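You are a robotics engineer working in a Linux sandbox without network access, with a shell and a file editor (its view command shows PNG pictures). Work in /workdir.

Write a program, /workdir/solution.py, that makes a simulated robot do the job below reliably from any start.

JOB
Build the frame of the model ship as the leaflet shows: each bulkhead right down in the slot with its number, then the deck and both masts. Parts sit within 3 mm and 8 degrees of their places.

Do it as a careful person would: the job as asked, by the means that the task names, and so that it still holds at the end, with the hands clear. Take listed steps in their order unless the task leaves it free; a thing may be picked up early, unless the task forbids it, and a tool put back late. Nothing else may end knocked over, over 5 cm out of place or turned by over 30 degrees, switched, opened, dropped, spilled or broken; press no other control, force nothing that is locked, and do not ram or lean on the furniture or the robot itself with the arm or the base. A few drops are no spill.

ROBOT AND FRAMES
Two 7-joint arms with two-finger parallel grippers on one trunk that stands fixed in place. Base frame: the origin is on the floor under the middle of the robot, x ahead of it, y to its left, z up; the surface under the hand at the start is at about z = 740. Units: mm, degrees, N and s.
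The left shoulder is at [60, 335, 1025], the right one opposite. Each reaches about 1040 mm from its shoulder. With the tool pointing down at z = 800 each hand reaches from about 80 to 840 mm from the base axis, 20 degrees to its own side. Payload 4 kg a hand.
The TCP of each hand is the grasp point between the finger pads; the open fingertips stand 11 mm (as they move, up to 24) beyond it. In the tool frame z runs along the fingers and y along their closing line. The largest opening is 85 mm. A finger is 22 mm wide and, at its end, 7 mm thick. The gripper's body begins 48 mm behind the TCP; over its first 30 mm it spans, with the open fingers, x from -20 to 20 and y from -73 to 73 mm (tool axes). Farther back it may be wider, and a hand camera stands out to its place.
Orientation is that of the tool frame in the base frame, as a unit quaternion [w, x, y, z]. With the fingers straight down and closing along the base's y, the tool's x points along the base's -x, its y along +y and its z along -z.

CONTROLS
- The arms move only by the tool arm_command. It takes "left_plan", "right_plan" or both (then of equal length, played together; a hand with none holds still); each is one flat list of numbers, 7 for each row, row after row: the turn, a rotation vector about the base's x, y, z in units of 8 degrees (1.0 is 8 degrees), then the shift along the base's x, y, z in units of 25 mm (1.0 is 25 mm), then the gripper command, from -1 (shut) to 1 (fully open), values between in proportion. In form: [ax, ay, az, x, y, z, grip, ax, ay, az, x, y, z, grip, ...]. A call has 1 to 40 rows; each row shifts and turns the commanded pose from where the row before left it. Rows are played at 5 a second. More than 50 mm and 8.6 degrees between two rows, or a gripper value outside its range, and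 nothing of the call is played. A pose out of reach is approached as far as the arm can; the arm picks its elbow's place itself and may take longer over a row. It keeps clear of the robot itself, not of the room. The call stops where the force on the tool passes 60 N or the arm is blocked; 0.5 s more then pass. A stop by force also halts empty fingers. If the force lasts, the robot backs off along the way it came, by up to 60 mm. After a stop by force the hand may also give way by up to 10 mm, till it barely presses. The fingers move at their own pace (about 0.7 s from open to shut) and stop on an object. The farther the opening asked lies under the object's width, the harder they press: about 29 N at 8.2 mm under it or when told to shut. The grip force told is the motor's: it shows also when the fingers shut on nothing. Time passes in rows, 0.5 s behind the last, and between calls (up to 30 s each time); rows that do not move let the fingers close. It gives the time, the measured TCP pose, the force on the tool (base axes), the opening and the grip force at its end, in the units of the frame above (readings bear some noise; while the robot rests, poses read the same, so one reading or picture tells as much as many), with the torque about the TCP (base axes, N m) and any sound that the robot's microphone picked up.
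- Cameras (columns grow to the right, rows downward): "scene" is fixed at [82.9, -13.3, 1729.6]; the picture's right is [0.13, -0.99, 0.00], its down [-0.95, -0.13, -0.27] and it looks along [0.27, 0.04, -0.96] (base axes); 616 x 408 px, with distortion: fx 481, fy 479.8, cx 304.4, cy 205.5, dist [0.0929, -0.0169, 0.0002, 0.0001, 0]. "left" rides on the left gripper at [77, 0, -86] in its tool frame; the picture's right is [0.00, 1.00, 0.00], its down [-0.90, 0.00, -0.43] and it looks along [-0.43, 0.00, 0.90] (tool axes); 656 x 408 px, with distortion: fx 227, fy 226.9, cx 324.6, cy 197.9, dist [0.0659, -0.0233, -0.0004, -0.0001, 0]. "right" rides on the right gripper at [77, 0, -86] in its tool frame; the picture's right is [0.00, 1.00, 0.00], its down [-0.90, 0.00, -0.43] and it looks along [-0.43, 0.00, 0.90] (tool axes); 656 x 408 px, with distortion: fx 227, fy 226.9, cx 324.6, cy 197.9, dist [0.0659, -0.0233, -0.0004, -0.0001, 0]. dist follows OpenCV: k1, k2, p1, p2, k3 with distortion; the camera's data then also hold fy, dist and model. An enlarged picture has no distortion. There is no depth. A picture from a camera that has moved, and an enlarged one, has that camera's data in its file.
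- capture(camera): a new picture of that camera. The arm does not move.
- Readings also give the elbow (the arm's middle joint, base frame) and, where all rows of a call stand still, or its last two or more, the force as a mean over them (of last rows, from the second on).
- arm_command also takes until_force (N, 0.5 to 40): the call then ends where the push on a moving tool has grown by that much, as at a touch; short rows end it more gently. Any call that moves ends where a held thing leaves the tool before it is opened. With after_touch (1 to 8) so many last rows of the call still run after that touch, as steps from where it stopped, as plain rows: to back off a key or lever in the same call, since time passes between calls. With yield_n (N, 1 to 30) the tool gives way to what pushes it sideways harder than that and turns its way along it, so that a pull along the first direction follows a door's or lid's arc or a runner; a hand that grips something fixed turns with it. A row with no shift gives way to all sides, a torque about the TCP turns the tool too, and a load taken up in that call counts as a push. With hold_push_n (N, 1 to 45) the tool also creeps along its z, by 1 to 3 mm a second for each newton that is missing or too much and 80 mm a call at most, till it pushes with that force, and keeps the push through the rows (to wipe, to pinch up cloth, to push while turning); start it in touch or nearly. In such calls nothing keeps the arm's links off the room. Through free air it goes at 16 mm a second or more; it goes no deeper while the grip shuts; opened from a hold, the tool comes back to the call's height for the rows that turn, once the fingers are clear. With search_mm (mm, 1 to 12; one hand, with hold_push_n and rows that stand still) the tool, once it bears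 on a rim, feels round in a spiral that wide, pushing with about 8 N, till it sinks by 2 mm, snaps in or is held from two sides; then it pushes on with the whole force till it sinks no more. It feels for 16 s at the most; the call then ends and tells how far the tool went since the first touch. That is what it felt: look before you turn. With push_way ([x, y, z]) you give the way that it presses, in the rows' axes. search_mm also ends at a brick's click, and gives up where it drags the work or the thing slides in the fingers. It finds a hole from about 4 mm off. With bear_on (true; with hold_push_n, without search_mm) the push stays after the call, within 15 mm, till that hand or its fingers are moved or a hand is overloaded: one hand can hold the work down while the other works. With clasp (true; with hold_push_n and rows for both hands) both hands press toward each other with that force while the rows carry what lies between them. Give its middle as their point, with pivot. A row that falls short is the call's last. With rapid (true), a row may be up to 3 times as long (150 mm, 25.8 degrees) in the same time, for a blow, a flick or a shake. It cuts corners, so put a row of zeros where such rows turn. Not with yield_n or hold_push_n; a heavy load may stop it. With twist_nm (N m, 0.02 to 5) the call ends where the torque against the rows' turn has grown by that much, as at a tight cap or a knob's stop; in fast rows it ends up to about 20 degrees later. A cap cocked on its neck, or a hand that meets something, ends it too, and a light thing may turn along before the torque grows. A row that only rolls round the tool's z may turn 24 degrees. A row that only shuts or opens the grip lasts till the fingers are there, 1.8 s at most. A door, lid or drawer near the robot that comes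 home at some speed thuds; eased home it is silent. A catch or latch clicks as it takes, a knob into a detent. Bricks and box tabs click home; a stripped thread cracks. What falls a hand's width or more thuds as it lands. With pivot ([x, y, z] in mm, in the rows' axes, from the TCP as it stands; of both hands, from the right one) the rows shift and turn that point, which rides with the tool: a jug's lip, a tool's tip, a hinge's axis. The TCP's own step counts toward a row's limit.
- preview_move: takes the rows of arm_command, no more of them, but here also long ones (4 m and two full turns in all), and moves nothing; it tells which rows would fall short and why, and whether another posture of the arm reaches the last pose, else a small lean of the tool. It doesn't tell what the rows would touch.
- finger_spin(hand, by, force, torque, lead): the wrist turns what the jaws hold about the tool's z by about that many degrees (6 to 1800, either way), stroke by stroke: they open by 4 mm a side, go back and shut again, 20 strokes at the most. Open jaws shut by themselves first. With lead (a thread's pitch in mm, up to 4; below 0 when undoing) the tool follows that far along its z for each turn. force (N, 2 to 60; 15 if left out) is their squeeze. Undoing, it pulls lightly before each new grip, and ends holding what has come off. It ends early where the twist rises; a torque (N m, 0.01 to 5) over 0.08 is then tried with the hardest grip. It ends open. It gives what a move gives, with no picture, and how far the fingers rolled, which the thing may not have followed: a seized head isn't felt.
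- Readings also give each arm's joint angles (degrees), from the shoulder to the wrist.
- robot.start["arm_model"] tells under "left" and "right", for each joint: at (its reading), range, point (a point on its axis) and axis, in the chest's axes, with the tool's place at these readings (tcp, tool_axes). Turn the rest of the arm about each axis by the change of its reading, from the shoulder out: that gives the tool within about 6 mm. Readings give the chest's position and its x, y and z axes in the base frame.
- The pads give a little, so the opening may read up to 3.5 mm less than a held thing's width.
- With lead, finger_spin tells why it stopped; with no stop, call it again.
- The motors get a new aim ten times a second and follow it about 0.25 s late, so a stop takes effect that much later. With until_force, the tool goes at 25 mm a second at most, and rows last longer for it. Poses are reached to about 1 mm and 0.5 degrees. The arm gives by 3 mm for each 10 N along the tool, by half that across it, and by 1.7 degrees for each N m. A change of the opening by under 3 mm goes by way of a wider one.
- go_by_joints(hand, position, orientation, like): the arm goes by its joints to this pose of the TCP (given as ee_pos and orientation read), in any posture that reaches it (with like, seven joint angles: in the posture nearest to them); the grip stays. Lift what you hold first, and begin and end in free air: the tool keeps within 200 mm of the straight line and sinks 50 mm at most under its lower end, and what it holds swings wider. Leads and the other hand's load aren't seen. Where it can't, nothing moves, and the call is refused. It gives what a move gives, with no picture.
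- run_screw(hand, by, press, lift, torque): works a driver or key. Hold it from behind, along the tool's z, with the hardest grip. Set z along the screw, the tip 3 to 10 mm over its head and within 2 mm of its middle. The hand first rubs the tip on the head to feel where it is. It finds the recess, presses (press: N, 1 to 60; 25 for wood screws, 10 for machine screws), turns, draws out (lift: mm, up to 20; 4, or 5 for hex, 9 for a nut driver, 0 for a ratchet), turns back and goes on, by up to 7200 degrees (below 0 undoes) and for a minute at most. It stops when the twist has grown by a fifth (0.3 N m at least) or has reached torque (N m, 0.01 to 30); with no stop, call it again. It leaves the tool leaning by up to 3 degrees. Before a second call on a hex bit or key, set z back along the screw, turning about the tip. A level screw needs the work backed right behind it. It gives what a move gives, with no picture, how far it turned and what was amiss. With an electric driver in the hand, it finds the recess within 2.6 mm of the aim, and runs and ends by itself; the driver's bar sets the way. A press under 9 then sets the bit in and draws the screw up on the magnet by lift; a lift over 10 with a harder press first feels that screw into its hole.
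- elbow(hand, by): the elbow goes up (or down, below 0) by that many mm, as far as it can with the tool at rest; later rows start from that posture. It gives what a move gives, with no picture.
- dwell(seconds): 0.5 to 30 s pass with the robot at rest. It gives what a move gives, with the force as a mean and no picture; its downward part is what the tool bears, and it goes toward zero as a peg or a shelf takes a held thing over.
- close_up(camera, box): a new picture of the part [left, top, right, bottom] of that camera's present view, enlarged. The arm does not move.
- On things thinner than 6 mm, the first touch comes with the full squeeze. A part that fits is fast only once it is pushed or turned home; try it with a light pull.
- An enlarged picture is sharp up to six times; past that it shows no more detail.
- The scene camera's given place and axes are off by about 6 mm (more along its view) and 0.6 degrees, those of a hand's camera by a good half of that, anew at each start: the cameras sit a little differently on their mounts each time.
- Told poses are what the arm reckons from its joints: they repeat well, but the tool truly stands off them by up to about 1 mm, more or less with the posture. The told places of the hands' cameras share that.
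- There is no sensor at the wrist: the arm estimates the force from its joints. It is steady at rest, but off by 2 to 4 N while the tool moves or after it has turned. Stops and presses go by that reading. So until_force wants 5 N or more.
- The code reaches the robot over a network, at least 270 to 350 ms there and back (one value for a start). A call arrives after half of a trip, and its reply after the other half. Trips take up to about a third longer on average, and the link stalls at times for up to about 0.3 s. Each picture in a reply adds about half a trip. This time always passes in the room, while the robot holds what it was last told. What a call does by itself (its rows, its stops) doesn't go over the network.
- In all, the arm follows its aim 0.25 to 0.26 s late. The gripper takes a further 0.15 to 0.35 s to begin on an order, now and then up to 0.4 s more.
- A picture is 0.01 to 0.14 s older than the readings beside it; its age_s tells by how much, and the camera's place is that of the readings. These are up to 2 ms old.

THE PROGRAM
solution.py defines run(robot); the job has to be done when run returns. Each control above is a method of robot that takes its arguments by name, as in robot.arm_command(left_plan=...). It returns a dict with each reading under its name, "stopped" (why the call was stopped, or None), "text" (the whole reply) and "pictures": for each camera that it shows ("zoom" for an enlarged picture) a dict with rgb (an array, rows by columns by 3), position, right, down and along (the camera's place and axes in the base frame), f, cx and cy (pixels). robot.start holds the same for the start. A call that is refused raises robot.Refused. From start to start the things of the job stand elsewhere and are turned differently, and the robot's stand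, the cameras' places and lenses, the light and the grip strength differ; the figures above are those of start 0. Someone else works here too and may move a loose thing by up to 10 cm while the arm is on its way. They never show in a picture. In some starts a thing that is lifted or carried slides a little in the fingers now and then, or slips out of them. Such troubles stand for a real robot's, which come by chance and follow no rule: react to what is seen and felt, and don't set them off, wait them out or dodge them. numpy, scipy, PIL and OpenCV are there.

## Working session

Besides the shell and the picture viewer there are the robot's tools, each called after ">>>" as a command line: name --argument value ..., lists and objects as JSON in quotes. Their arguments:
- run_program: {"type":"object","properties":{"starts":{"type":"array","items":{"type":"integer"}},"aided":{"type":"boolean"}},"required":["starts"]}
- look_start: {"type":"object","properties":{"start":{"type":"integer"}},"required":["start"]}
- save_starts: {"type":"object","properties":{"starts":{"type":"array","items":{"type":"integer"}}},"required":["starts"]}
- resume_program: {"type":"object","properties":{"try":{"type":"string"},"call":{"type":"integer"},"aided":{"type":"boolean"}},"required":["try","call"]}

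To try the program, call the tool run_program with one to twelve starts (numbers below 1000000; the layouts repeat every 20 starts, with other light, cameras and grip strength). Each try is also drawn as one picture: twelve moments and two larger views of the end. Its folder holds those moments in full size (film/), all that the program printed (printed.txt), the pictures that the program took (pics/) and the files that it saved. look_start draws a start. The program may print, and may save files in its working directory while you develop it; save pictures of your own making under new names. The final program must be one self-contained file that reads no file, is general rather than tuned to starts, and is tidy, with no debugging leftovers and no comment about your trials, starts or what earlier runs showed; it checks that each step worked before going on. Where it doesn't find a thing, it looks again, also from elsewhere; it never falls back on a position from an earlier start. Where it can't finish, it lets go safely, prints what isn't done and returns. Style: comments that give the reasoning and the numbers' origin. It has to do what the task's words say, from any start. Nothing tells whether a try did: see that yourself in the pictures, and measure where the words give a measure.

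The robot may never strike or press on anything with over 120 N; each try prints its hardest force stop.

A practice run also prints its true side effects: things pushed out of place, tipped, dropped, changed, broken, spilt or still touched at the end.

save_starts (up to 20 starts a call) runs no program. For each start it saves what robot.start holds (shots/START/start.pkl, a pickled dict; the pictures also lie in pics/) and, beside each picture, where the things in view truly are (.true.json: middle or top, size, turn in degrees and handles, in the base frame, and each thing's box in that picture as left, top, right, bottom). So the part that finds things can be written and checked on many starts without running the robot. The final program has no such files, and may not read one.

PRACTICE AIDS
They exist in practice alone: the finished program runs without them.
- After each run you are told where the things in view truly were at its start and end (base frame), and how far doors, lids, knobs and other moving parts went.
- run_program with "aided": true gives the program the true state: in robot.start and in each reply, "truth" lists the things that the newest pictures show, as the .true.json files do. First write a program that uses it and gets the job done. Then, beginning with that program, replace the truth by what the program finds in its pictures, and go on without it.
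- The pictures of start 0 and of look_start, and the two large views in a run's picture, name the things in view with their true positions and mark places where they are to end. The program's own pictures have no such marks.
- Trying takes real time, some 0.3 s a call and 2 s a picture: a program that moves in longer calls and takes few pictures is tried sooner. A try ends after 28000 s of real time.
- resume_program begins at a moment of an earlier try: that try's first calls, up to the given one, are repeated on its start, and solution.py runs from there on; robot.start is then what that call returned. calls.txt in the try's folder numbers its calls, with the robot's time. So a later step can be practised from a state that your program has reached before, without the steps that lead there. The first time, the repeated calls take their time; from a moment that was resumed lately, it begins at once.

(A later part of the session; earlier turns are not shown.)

View /workdir/w/a.png

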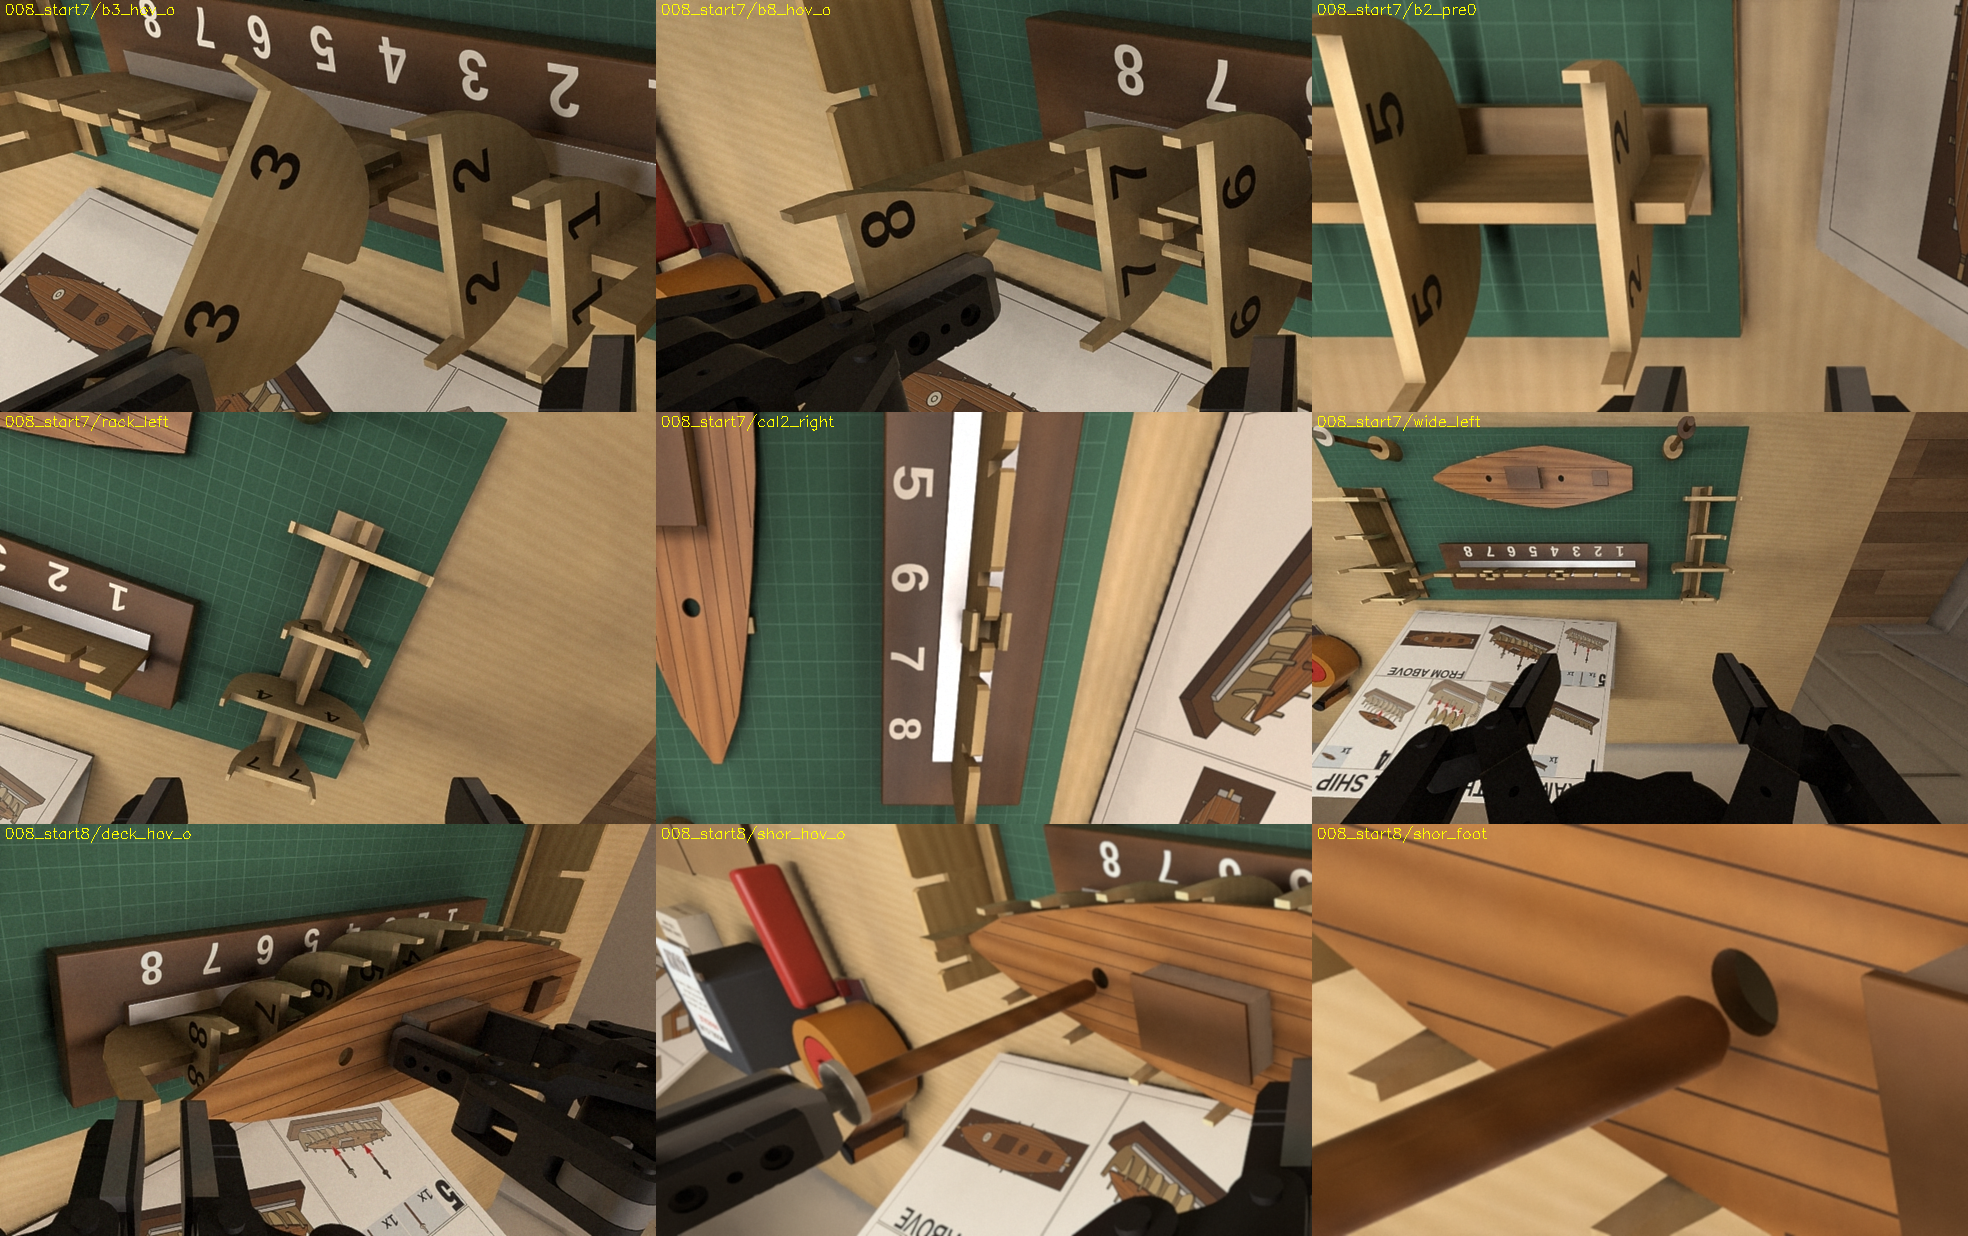

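```bash
cd /workdir && ls && ls w runs && cat w/collect.py && cat w/mont.py
```

```text
pics
runs
shots
solution.py
start0
w
runs:
002_start4
003_start4
004_start4
005_start0
005_start1
005_start12
005_start2
005_start3
005_start7
006_start3
008_start1
008_start10
008_start12
008_start16
008_start20
008_start3
008_start5
008_start7
008_start8
008_start9

w:
a.png
aided1.py
b.png
base.py
collect.py
m0.png
m1.png
mont.py
tri.py
import numpy as np, cv2, pickle, sys
from scipy.spatial.transform import Rotation as Rot
def quat_R(q): return Rot.from_quat([q[1],q[2],q[3],q[0]]).as_matrix()
DOWN=np.diag([-1.,1,-1])
def Rz(a): return Rot.from_euler('z',a,degrees=True).as_matrix()
def Ry(a): return Rot.from_euler('y',a,degrees=True).as_matrix()
def Rx(a): return Rot.from_euler('x',a,degrees=True).as_matrix()
W={1:52,2:72,3:86,4:96,5:90,6:78,7:62,8:44}
def proj(p,X):
    X=np.atleast_2d(X)-p['position']; z=X@p['along']; x=X@p['right']/z; y=X@p['down']/z
    d=p['dist']; r2=x*x+y*y; k=1+d[0]*r2+d[1]*r2*r2
    return np.c_[p['f']*x*k+p['cx'],p['f']*y*k+p['cy']]
class C:
    def __init__(s,r):
        s.r=r; s.st=r.start; s.g={'left':1,'right':1}; s.cmd={h:s.pose(h) for h in('left','right')}
    def pose(s,h): return np.array(s.st[h+'_ee_pos']),quat_R(s.st[h+'_orientation'])
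    def path(s,h,wps,g=None,**kw):
        if g is not None: s.g[h]=g/42.5-1
        rows=[]; p0,R0=s.cmd[h]
        for p,R,step in wps:
            p=np.array(p,float)
            rv=np.degrees(Rot.from_matrix(R@R0.T).as_rotvec()); d=p-p0
            n=int(max(1,np.ceil(np.linalg.norm(d)/step),np.ceil(np.linalg.norm(rv)/8.3)))
            rows+=[list(rv/n/8)+list(d/n/25)+[s.g[h]]]*n; p0,R0=p,R
        s.st=s.r.arm_command(**{h+'_plan':[float(v) for r in rows for v in r]},**kw)
        m,Rm=s.pose(h); e=m-p0; er=Rot.from_matrix(Rm@R0.T).as_rotvec()
        if np.linalg.norm(e)>3: s.cmd[h]=(m,Rm)
        else: s.cmd[h]=(p0+.3*e,Rot.from_rotvec(.3*er).as_matrix()@R0)
        ex=[l[:150] for l in s.st['text'].split('\n') if not l.startswith(('left_','right_','t:','chest','truth','left joints','right joints')) and 'as was asked' not in l]
        print(s.st['t'],h,np.round(p0,1),'err',np.round(e,1),np.round(np.degrees(er),1),s.st[h+'_wrist_force'],s.st[h+'_grip_width'],s.st[h+'_grip_force'],np.round(s.st[h+'_joint angles']).astype(int),'EX' if ex else '',ex or '')
    def zat(s,h,X,half,name):
        c=dict(s.r.start['pictures'][h])
        if h!='scene':
            st=s.r.start; p0,R0=np.array(st[h+'_ee_pos']),quat_R(st[h+'_orientation']); p,R=s.pose(h); M=R@R0.T
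            c['position']=p+M@(c['position']-p0)
            for k in('right','down','along'): c[k]=M@c[k]
        X=np.array(X,float); u=proj(c,X)[0]; H,Wd=c['rgb'].shape[:2]
        r=half*c['f']/((X-c['position'])@c['along']); r=min(r,H/2); w=r*Wd/H
        u=np.clip(u,[w,r],[Wd-w,H-r])
        o=s.r.close_up(camera=h,box=[int(v) for v in(u[0]-w,u[1]-r,u[0]+w,u[1]+r)]); p=dict(o['pictures']['zoom']); p['cam']=h
        p['state']={k:v for k,v in s.st.items() if k not in('pictures','arm_model')}; p['truth']=o.get('truth')
        if o.get('truth'): s.st=dict(s.st,truth=o['truth'])
        pickle.dump(p,open(name+'.pkl','wb'))
def run(robot):
    sys.stdout=open('log.txt','w',1)
    b=C(robot)
    T=robot.start['truth']
    K=np.array([t for t in T if t['name']=='keel'][0]['centre']); K[2]=751
    P=lambda x,y,z:K+[x,y,z]
    cur=[None]
    def me():
        l=[t for t in b.st['truth'] if cur[0] and t['size']==cur[0]['size']]
        return l[0] if l else None
    def inhand(h):
        p,R=b.pose(h); return R.T@(np.array(me()['centre'])-p)
    def tr(h):
        t=me()
        if t: print('      T',t['name'],np.array(t['centre'])-K,t['yaw'],t['tilt'],'inhand',np.round(inhand(h),1))
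    def go(h,w,**kw): b.path(h,w,**kw); tr(h)
    def grip(h,g): go(h,[b.cmd[h]+(9,)],g=g)
    SG={'left':1,'right':-1}; OT={'left':'right','right':'left'}
    for h,sg in SG.items():
        try:
            b.st=robot.go_by_joints(hand=h,position=[420,sg*260,1080],orientation=[0,0,1,0],like=[-25,22,-50,88,17,78,155])
            print('joints',robot.start[h+'_joint angles'],b.st[h+'_joint angles'],b.st['t'],b.st['stopped'])
        except robot.Refused as e: print('REFUSED',robot.start[h+'_joint angles'],e)
        b.cmd[h]=b.pose(h)
    for h in SG: b.zat(h,P(0,0,0),1000,'wide_'+h)
    b.zat('scene',P(-68,0,0),260,'wide_scene')
    park=lambda h:(P(-20,SG[h]*290,200),Rz(45*SG[h])@DOWN,45)
    for h,sg in SG.items():
        for i,(p,R) in enumerate([(P(-60,sg*40,140),Ry(-30)@DOWN),(P(30,sg*60,150),DOWN),(P(-50,sg*130,160),Rz(90*sg)@DOWN),(P(-30,sg*60,150),Rz(170*sg)@DOWN)]):
            go(h,[(p,R,45)]); b.zat(h,P(0,sg*(70 if i==2 else 50),50),90,f'cal{i}_{h}')
        go(h,[(P(-40,sg*268,190),Rz(20*sg)@DOWN,45)]); b.zat(h,P(-70,sg*268,50),125,f'rack_{h}')
        go(h,[park(h)])
    def watch(o,y,z=150):
        sg=SG[o]; go(o,[(P(-20,y+sg*150,z),Rx(-30*sg)@DOWN,45)],g=10)
    def lost(h,tag,i0):
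        if b.st[h+'_grip_width']<2.5:
            print('LOST',tag); b.zat('scene',P(-68,0,0),260,tag+'_lost_scene'); tr(h); b.zat(h,P(0,0,0),1000,tag+'_lost_own'); return True
        if me() and np.linalg.norm(inhand(h)-i0)>1.8: print('SLID',tag,np.round(inhand(h)-i0,1),me()['tilt'])
    for n in range(1,9):
        cur[0]=[t for t in T if t['name']=='bulkhead' and t['size'][1]==W[n]][0]; c=np.array(cur[0]['centre'])
        sg=1 if c[1]>K[1] else -1; h='left' if sg>0 else 'right'; o=OT[h]
        print('== bulkhead',n,h)
        R=Rz(90*sg)@DOWN
        off=19 if W[n]>60 else 17
        g=np.array([c[0],c[1]+off*sg,811-32+24])
        go(h,[(g+[35,0,130],R,45),(g+[35,0,75],R,45)],g=25); b.zat(h,c,W[n]/2+15,f'b{n}_pre0')
        go(h,[(g+[0,0,65],R,45)]); b.zat(h,c,W[n]/2+15,f'b{n}_pre1')
        go(h,[(g,R,15)])
        grip(h,0); i0=inhand(h)
        s=P(off,171-38*n,70)
        go(h,[(g+[0,0,45],R,15),(g+[0,0,120],R,35)])
        if lost(h,f'b{n}lift',i0): go(h,[park(h)]); continue
        go(h,[(s+[0,0,100],DOWN,40)])
        if lost(h,f'b{n}carry',i0): go(h,[park(h)]); continue
        watch(o,171-38*n)
        b.zat(o,P(0,171-38*n,150),60,f'b{n}_high')
        d=inhand(h)-i0
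        if np.linalg.norm(d)>1.8: s=s-DOWN@d*[1,0,1]
        go(h,[(s+[0,0,48],DOWN,25)])
        if lost(h,f'b{n}lower',i0): go(o,[park(o)]); go(h,[park(h)]); continue
        b.zat(o,P(0,171-38*n,85),60,f'b{n}_hov_o'); b.zat(h,P(-10,171-38*n,85),60,f'b{n}_hov_h')
        go(h,[(s+[0,0,-5],DOWN,5)],until_force=8)
        grip(h,13)
        go(h,[(s+[0,0,45],DOWN,20),(s+[0,0,90],DOWN,40)])
        b.zat(o,P(0,171-38*n,65),60,f'b{n}_in_o'); tr(h)
        go(o,[park(o)]); go(h,[park(h)])
    print('== deck'); h='left'; o='right'
    cur[0]=[t for t in T if t['name']=='deck'][0]; c=np.array(cur[0]['centre'])
    g=np.array([c[0],c[1]-10,762+2+21])
    go(h,[(g+[30,0,170],DOWN,45),(g+[30,0,80],DOWN,40)],g=66); b.zat(h,c,110,'deck_pre0')
    c=np.array(me()['centre']);g=np.array([c[0],c[1]-10,762+2+21])
    go(h,[(g+[0,0,40],DOWN,40)]); b.zat(h,c,110,'deck_pre1')
    go(h,[(g,DOWN,10)])
    grip(h,0); i0=inhand(h)
    s=P(0,-16,g[2]-759+78)
    for _ in [0]:
        go(h,[(g+[0,0,120],DOWN,25)])
        if lost(h,'decklift',i0): break
        go(h,[(s+[0,0,50],DOWN,30)])
        if lost(h,'deckcarry',i0): break
        watch(o,-50)
        go(h,[(s+[0,0,22],DOWN,10)])
        if lost(h,'decklower',i0): break
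        b.zat(o,P(0,-60,85),110,'deck_hov_o'); b.zat(h,P(0,0,85),120,'deck_hov_h')
        go(h,[(s+[0,0,-4],DOWN,5)],until_force=8)
        grip(h,62)
        go(h,[(s+[0,0,70],DOWN,30)])
        b.zat(h,P(0,0,85),120,'deck_in_h')
    go(o,[park(o)]); go(h,[park(h)])
    for h,name,L,y in(('right','short mast',108,-76),('left','tall mast',135,38)):
        print('==',name); o=OT[h]; tag=name[:4]; sg=SG[h]
        cur[0]=[t for t in T if t['name']==name][0]; c=np.array(cur[0]['centre'])
        g=np.array([c[0],c[1],751+L+24-15])
        go(h,[(g+[0,0,110],Rz(70*sg)@DOWN,45),(g+[0,0,35],Rz(70*sg)@DOWN,45)],g=40); b.zat(h,c+[0,0,30],50,tag+'_pre0')
        go(h,[(g+[0,0,35],DOWN,45)]); b.zat(h,c+[0,0,30],50,tag+'_pre1')
        go(h,[(g,DOWN,15)],g=25)
        grip(h,0); i0=inhand(h)
        s=P(0,y,81+L+9)
        go(h,[(g+[0,0,40],DOWN,15),(g+[0,0,120],DOWN,35)])
        if lost(h,tag+'lift',i0): continue
        go(h,[(s+[0,0,40],DOWN,40)])
        if lost(h,tag+'carry',i0): go(h,[park(h)]); continue
        watch(o,y,150 if o=='left' else 215)
        go(h,[(s+[0,0,6],DOWN,15)])
        if not lost(h,tag+'lower',i0):
            b.zat(o,P(0,y,75+L/2),L/2+15,tag+'_hov_o'); b.zat(h,P(0,y,110),60,tag+'_hov_h')
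            if o=='left': b.zat(o,P(0,y,90),20,tag+'_foot')
            go(h,[(s+[0,0,-40],DOWN,5)],until_force=8)
            grip(h,25)
            go(h,[(s+[0,0,20],DOWN,30)])
            b.zat(o,P(0,y,60+L/2),L/2+15,tag+'_in_o'); b.zat(h,P(0,y,110),60,tag+'_in_h')
        go(o,[park(o)]); go(h,[(park(h)[0]+[0,0,50],)+park(h)[1:]])
    b.zat('scene',P(-68,0,0),260,'end_scene')
import sys,cv2,numpy as np,pickle
def mont(out,cols,ims,names,scale=1):
    h=max(i.shape[0] for i in ims); w=max(i.shape[1] for i in ims)
    rows=(len(ims)+cols-1)//cols
    M=np.zeros((rows*h,cols*w,3),np.uint8)
    for k,(i,f) in enumerate(zip(ims,names)):
        i=i.copy(); cv2.putText(i,f,(4,14),0,0.5,(0,255,255),1)
        M[k//cols*h:k//cols*h+i.shape[0],k%cols*w:k%cols*w+i.shape[1]]=i
    if scale!=1: M=cv2.resize(M,None,fx=scale,fy=scale,interpolation=cv2.INTER_AREA)
    cv2.imwrite(out,M)
if __name__=='__main__':
    out,cols=sys.argv[1],int(sys.argv[2]); fs=sys.argv[3:]
    mont(out,cols,[pickle.load(open(f,'rb'))['rgb'][:,:,::-1] if f.endswith('pkl') else cv2.imread(f) for f in fs],['/'.join(f.split('/')[-2:])[:-4] for f in fs])
```

```bash
cd /workdir && ls runs/008_start1 | head -120 | tr '\n' ' ' && du -sh runs shots && df -h . && python3 - <<'E'
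import pickle
d=pickle.load(open('runs/008_start1/b1_hov_o.pkl','rb'))
print({k:(v if k not in('rgb','truth','state') else type(v)) for k,v in d.items()})
for t in d['truth']: print(t)
E
```

```text
b1_high.pkl b1_hov_h.pkl b1_hov_o.pkl b1_in_o.pkl b1_pre0.pkl b1_pre1.pkl b2_high.pkl b2_hov_h.pkl b2_hov_o.pkl b2_in_o.pkl b2_pre0.pkl b2_pre1.pkl b3_high.pkl b3_hov_h.pkl b3_hov_o.pkl b3_in_o.pkl b3_pre0.pkl b3_pre1.pkl b4_high.pkl b4_hov_h.pkl b4_hov_o.pkl b4_in_o.pkl b4_pre0.pkl b4_pre1.pkl b5_high.pkl b5_hov_h.pkl b5_hov_o.pkl b5_in_o.pkl b5_pre0.pkl b5_pre1.pkl b6_high.pkl b6_hov_h.pkl b6_hov_o.pkl b6_in_o.pkl b6_pre0.pkl b6_pre1.pkl b7_high.pkl b7_hov_h.pkl b7_hov_o.pkl b7_in_o.pkl b7_pre0.pkl b7_pre1.pkl b8_high.pkl b8_hov_h.pkl b8_hov_o.pkl b8_in_o.pkl b8_pre0.pkl b8_pre1.pkl cal0_left.pkl cal0_right.pkl cal1_left.pkl cal1_right.pkl cal2_left.pkl cal2_right.pkl cal3_left.pkl cal3_right.pkl calls.txt deck_hov_h.pkl deck_hov_o.pkl deck_in_h.pkl deck_pre0.pkl deck_pre1.pkl end_scene.pkl film film.png log.txt printed.txt rack_left.pkl rack_right.pkl shor_foot.pkl shor_hov_h.pkl shor_hov_o.pkl shor_in_h.pkl shor_in_o.pkl shor_pre0.pkl shor_pre1.pkl solution.py tall_hov_h.pkl tall_hov_o.pkl tall_in_h.pkl tall_in_o.pkl tall_pre0.pkl tall_pre1.pkl wide_left.pkl wide_right.pkl wide_scene.pkl 812M	runs
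101M	shots
Filesystem      Size  Used Avail Use% Mounted on
/dev/vda        252G  2.3G   79G   3% /
{'position': array([396.3, -60.2, 975.6]), 'right': array([0.0009, 0.8663, 0.4995]), 'down': array([ 0.903 , -0.2153,  0.3718]), 'along': array([ 0.4296,  0.4507, -0.7825]), 'f': 815.3, 'cx': 2.8, 'cy': 228.3, 'age_s': 0.04, 'rgb': <class 'numpy.ndarray'>, 'cam': 'right', 'state': <class 'dict'>, 'truth': <class 'list'>}
{'name': 'bulkhead', 'centre': [493.0, 133.0, 863.0], 'size': [5.0, 52.0, 53.0], 'yaw': -90.0, 'tilt': 0, 'foot_top_z': [836.0, 889.0]}
{'name': 'bulkhead', 'centre': [539.0, -268.0, 794.0], 'size': [5.0, 72.0, 57.0], 'yaw': 0.0, 'tilt': 0, 'foot_top_z': [766.0, 823.0]}
{'name': 'bulkhead', 'centre': [383.0, -268.0, 793.0], 'size': [5.0, 86.0, 60.0], 'yaw': 0.0, 'tilt': 0, 'foot_top_z': [763.0, 823.0]}
{'name': 'bulkhead', 'centre': [487.0, 268.0, 792.0], 'size': [5.0, 96.0, 61.0], 'yaw': 0.0, 'tilt': 0, 'foot_top_z': [762.0, 823.0]}
{'name': 'bulkhead', 'centre': [487.0, -268.0, 793.0], 'size': [5.0, 90.0, 60.0], 'yaw': 0.0, 'tilt': 0, 'foot_top_z': [763.0, 823.0]}
{'name': 'bulkhead', 'centre': [383.0, 268.0, 793.0], 'size': [5.0, 78.0, 59.0], 'yaw': 0.0, 'tilt': 0, 'foot_top_z': [764.0, 823.0]}
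{'name': 'bulkhead', 'centre': [539.0, 268.0, 794.0], 'size': [5.0, 62.0, 57.0], 'yaw': 0.0, 'tilt': 0, 'foot_top_z': [766.0, 823.0]}
{'name': 'bulkhead', 'centre': [435.0, -268.0, 796.0], 'size': [5.0, 44.0, 54.0], 'yaw': 0.0, 'tilt': 0, 'foot_top_z': [769.0, 823.0]}
{'name': 'deck', 'centre': [353.0, -1.0, 768.0], 'size': [313.0, 85.0, 18.0], 'yaw': -90.0, 'tilt': 0, 'foot_top_z': [759.0, 777.0]}
{'name': 'tall mast', 'centre': [315.0, 215.0, 819.0], 'size': [20.0, 20.0, 135.0], 'yaw': -90.0, 'tilt': 0, 'foot_top_z': [751.0, 886.0]}
{'name': 'short mast', 'centre': [315.0, -215.0, 805.0], 'size': [20.0, 20.0, 108.0], 'yaw': -90.0, 'tilt': 0, 'foot_top_z': [751.0, 859.0]}
{'name': 'keel', 'centre': [493.0, 0.0, 798.0], 'size': [364.0, 84.0, 94.0], 'yaw': -90.0, 'tilt': 0, 'foot_top_z': [751.0, 845.0]}
{'name': 'ship project board', 'centre': [425.0, 0.0, 770.0], 'size': [660.0, 280.0, 61.0], 'yaw': -90.0, 'tilt': 0, 'foot_top_z': [740.0, 801.0]}
{'name': 'ship leaflet', 'centre': [711.0, -77.0, 873.0], 'size': [420.0, 193.0, 265.0], 'yaw': -89.0, 'tilt': 0, 'foot_top_z': [740.0, 1005.0]}
```

```bash
cd /workdir && R=runs/008_start1 && python3 w/mont.py w/a.png 3 $R/wide_left.pkl $R/wide_right.pkl $R/wide_scene.pkl $R/cal0_left.pkl $R/cal1_left.pkl $R/cal2_left.pkl $R/cal3_left.pkl $R/rack_left.pkl $R/rack_right.pkl && python3 w/mont.py w/b.png 3 $R/b4_pre0.pkl $R/b4_pre1.pkl $R/b4_high.pkl $R/b4_hov_o.pkl $R/b4_hov_h.pkl $R/b4_in_o.pkl $R/deck_pre0.pkl $R/deck_hov_o.pkl $R/deck_hov_h.pkl
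```

```text
(no output)
```

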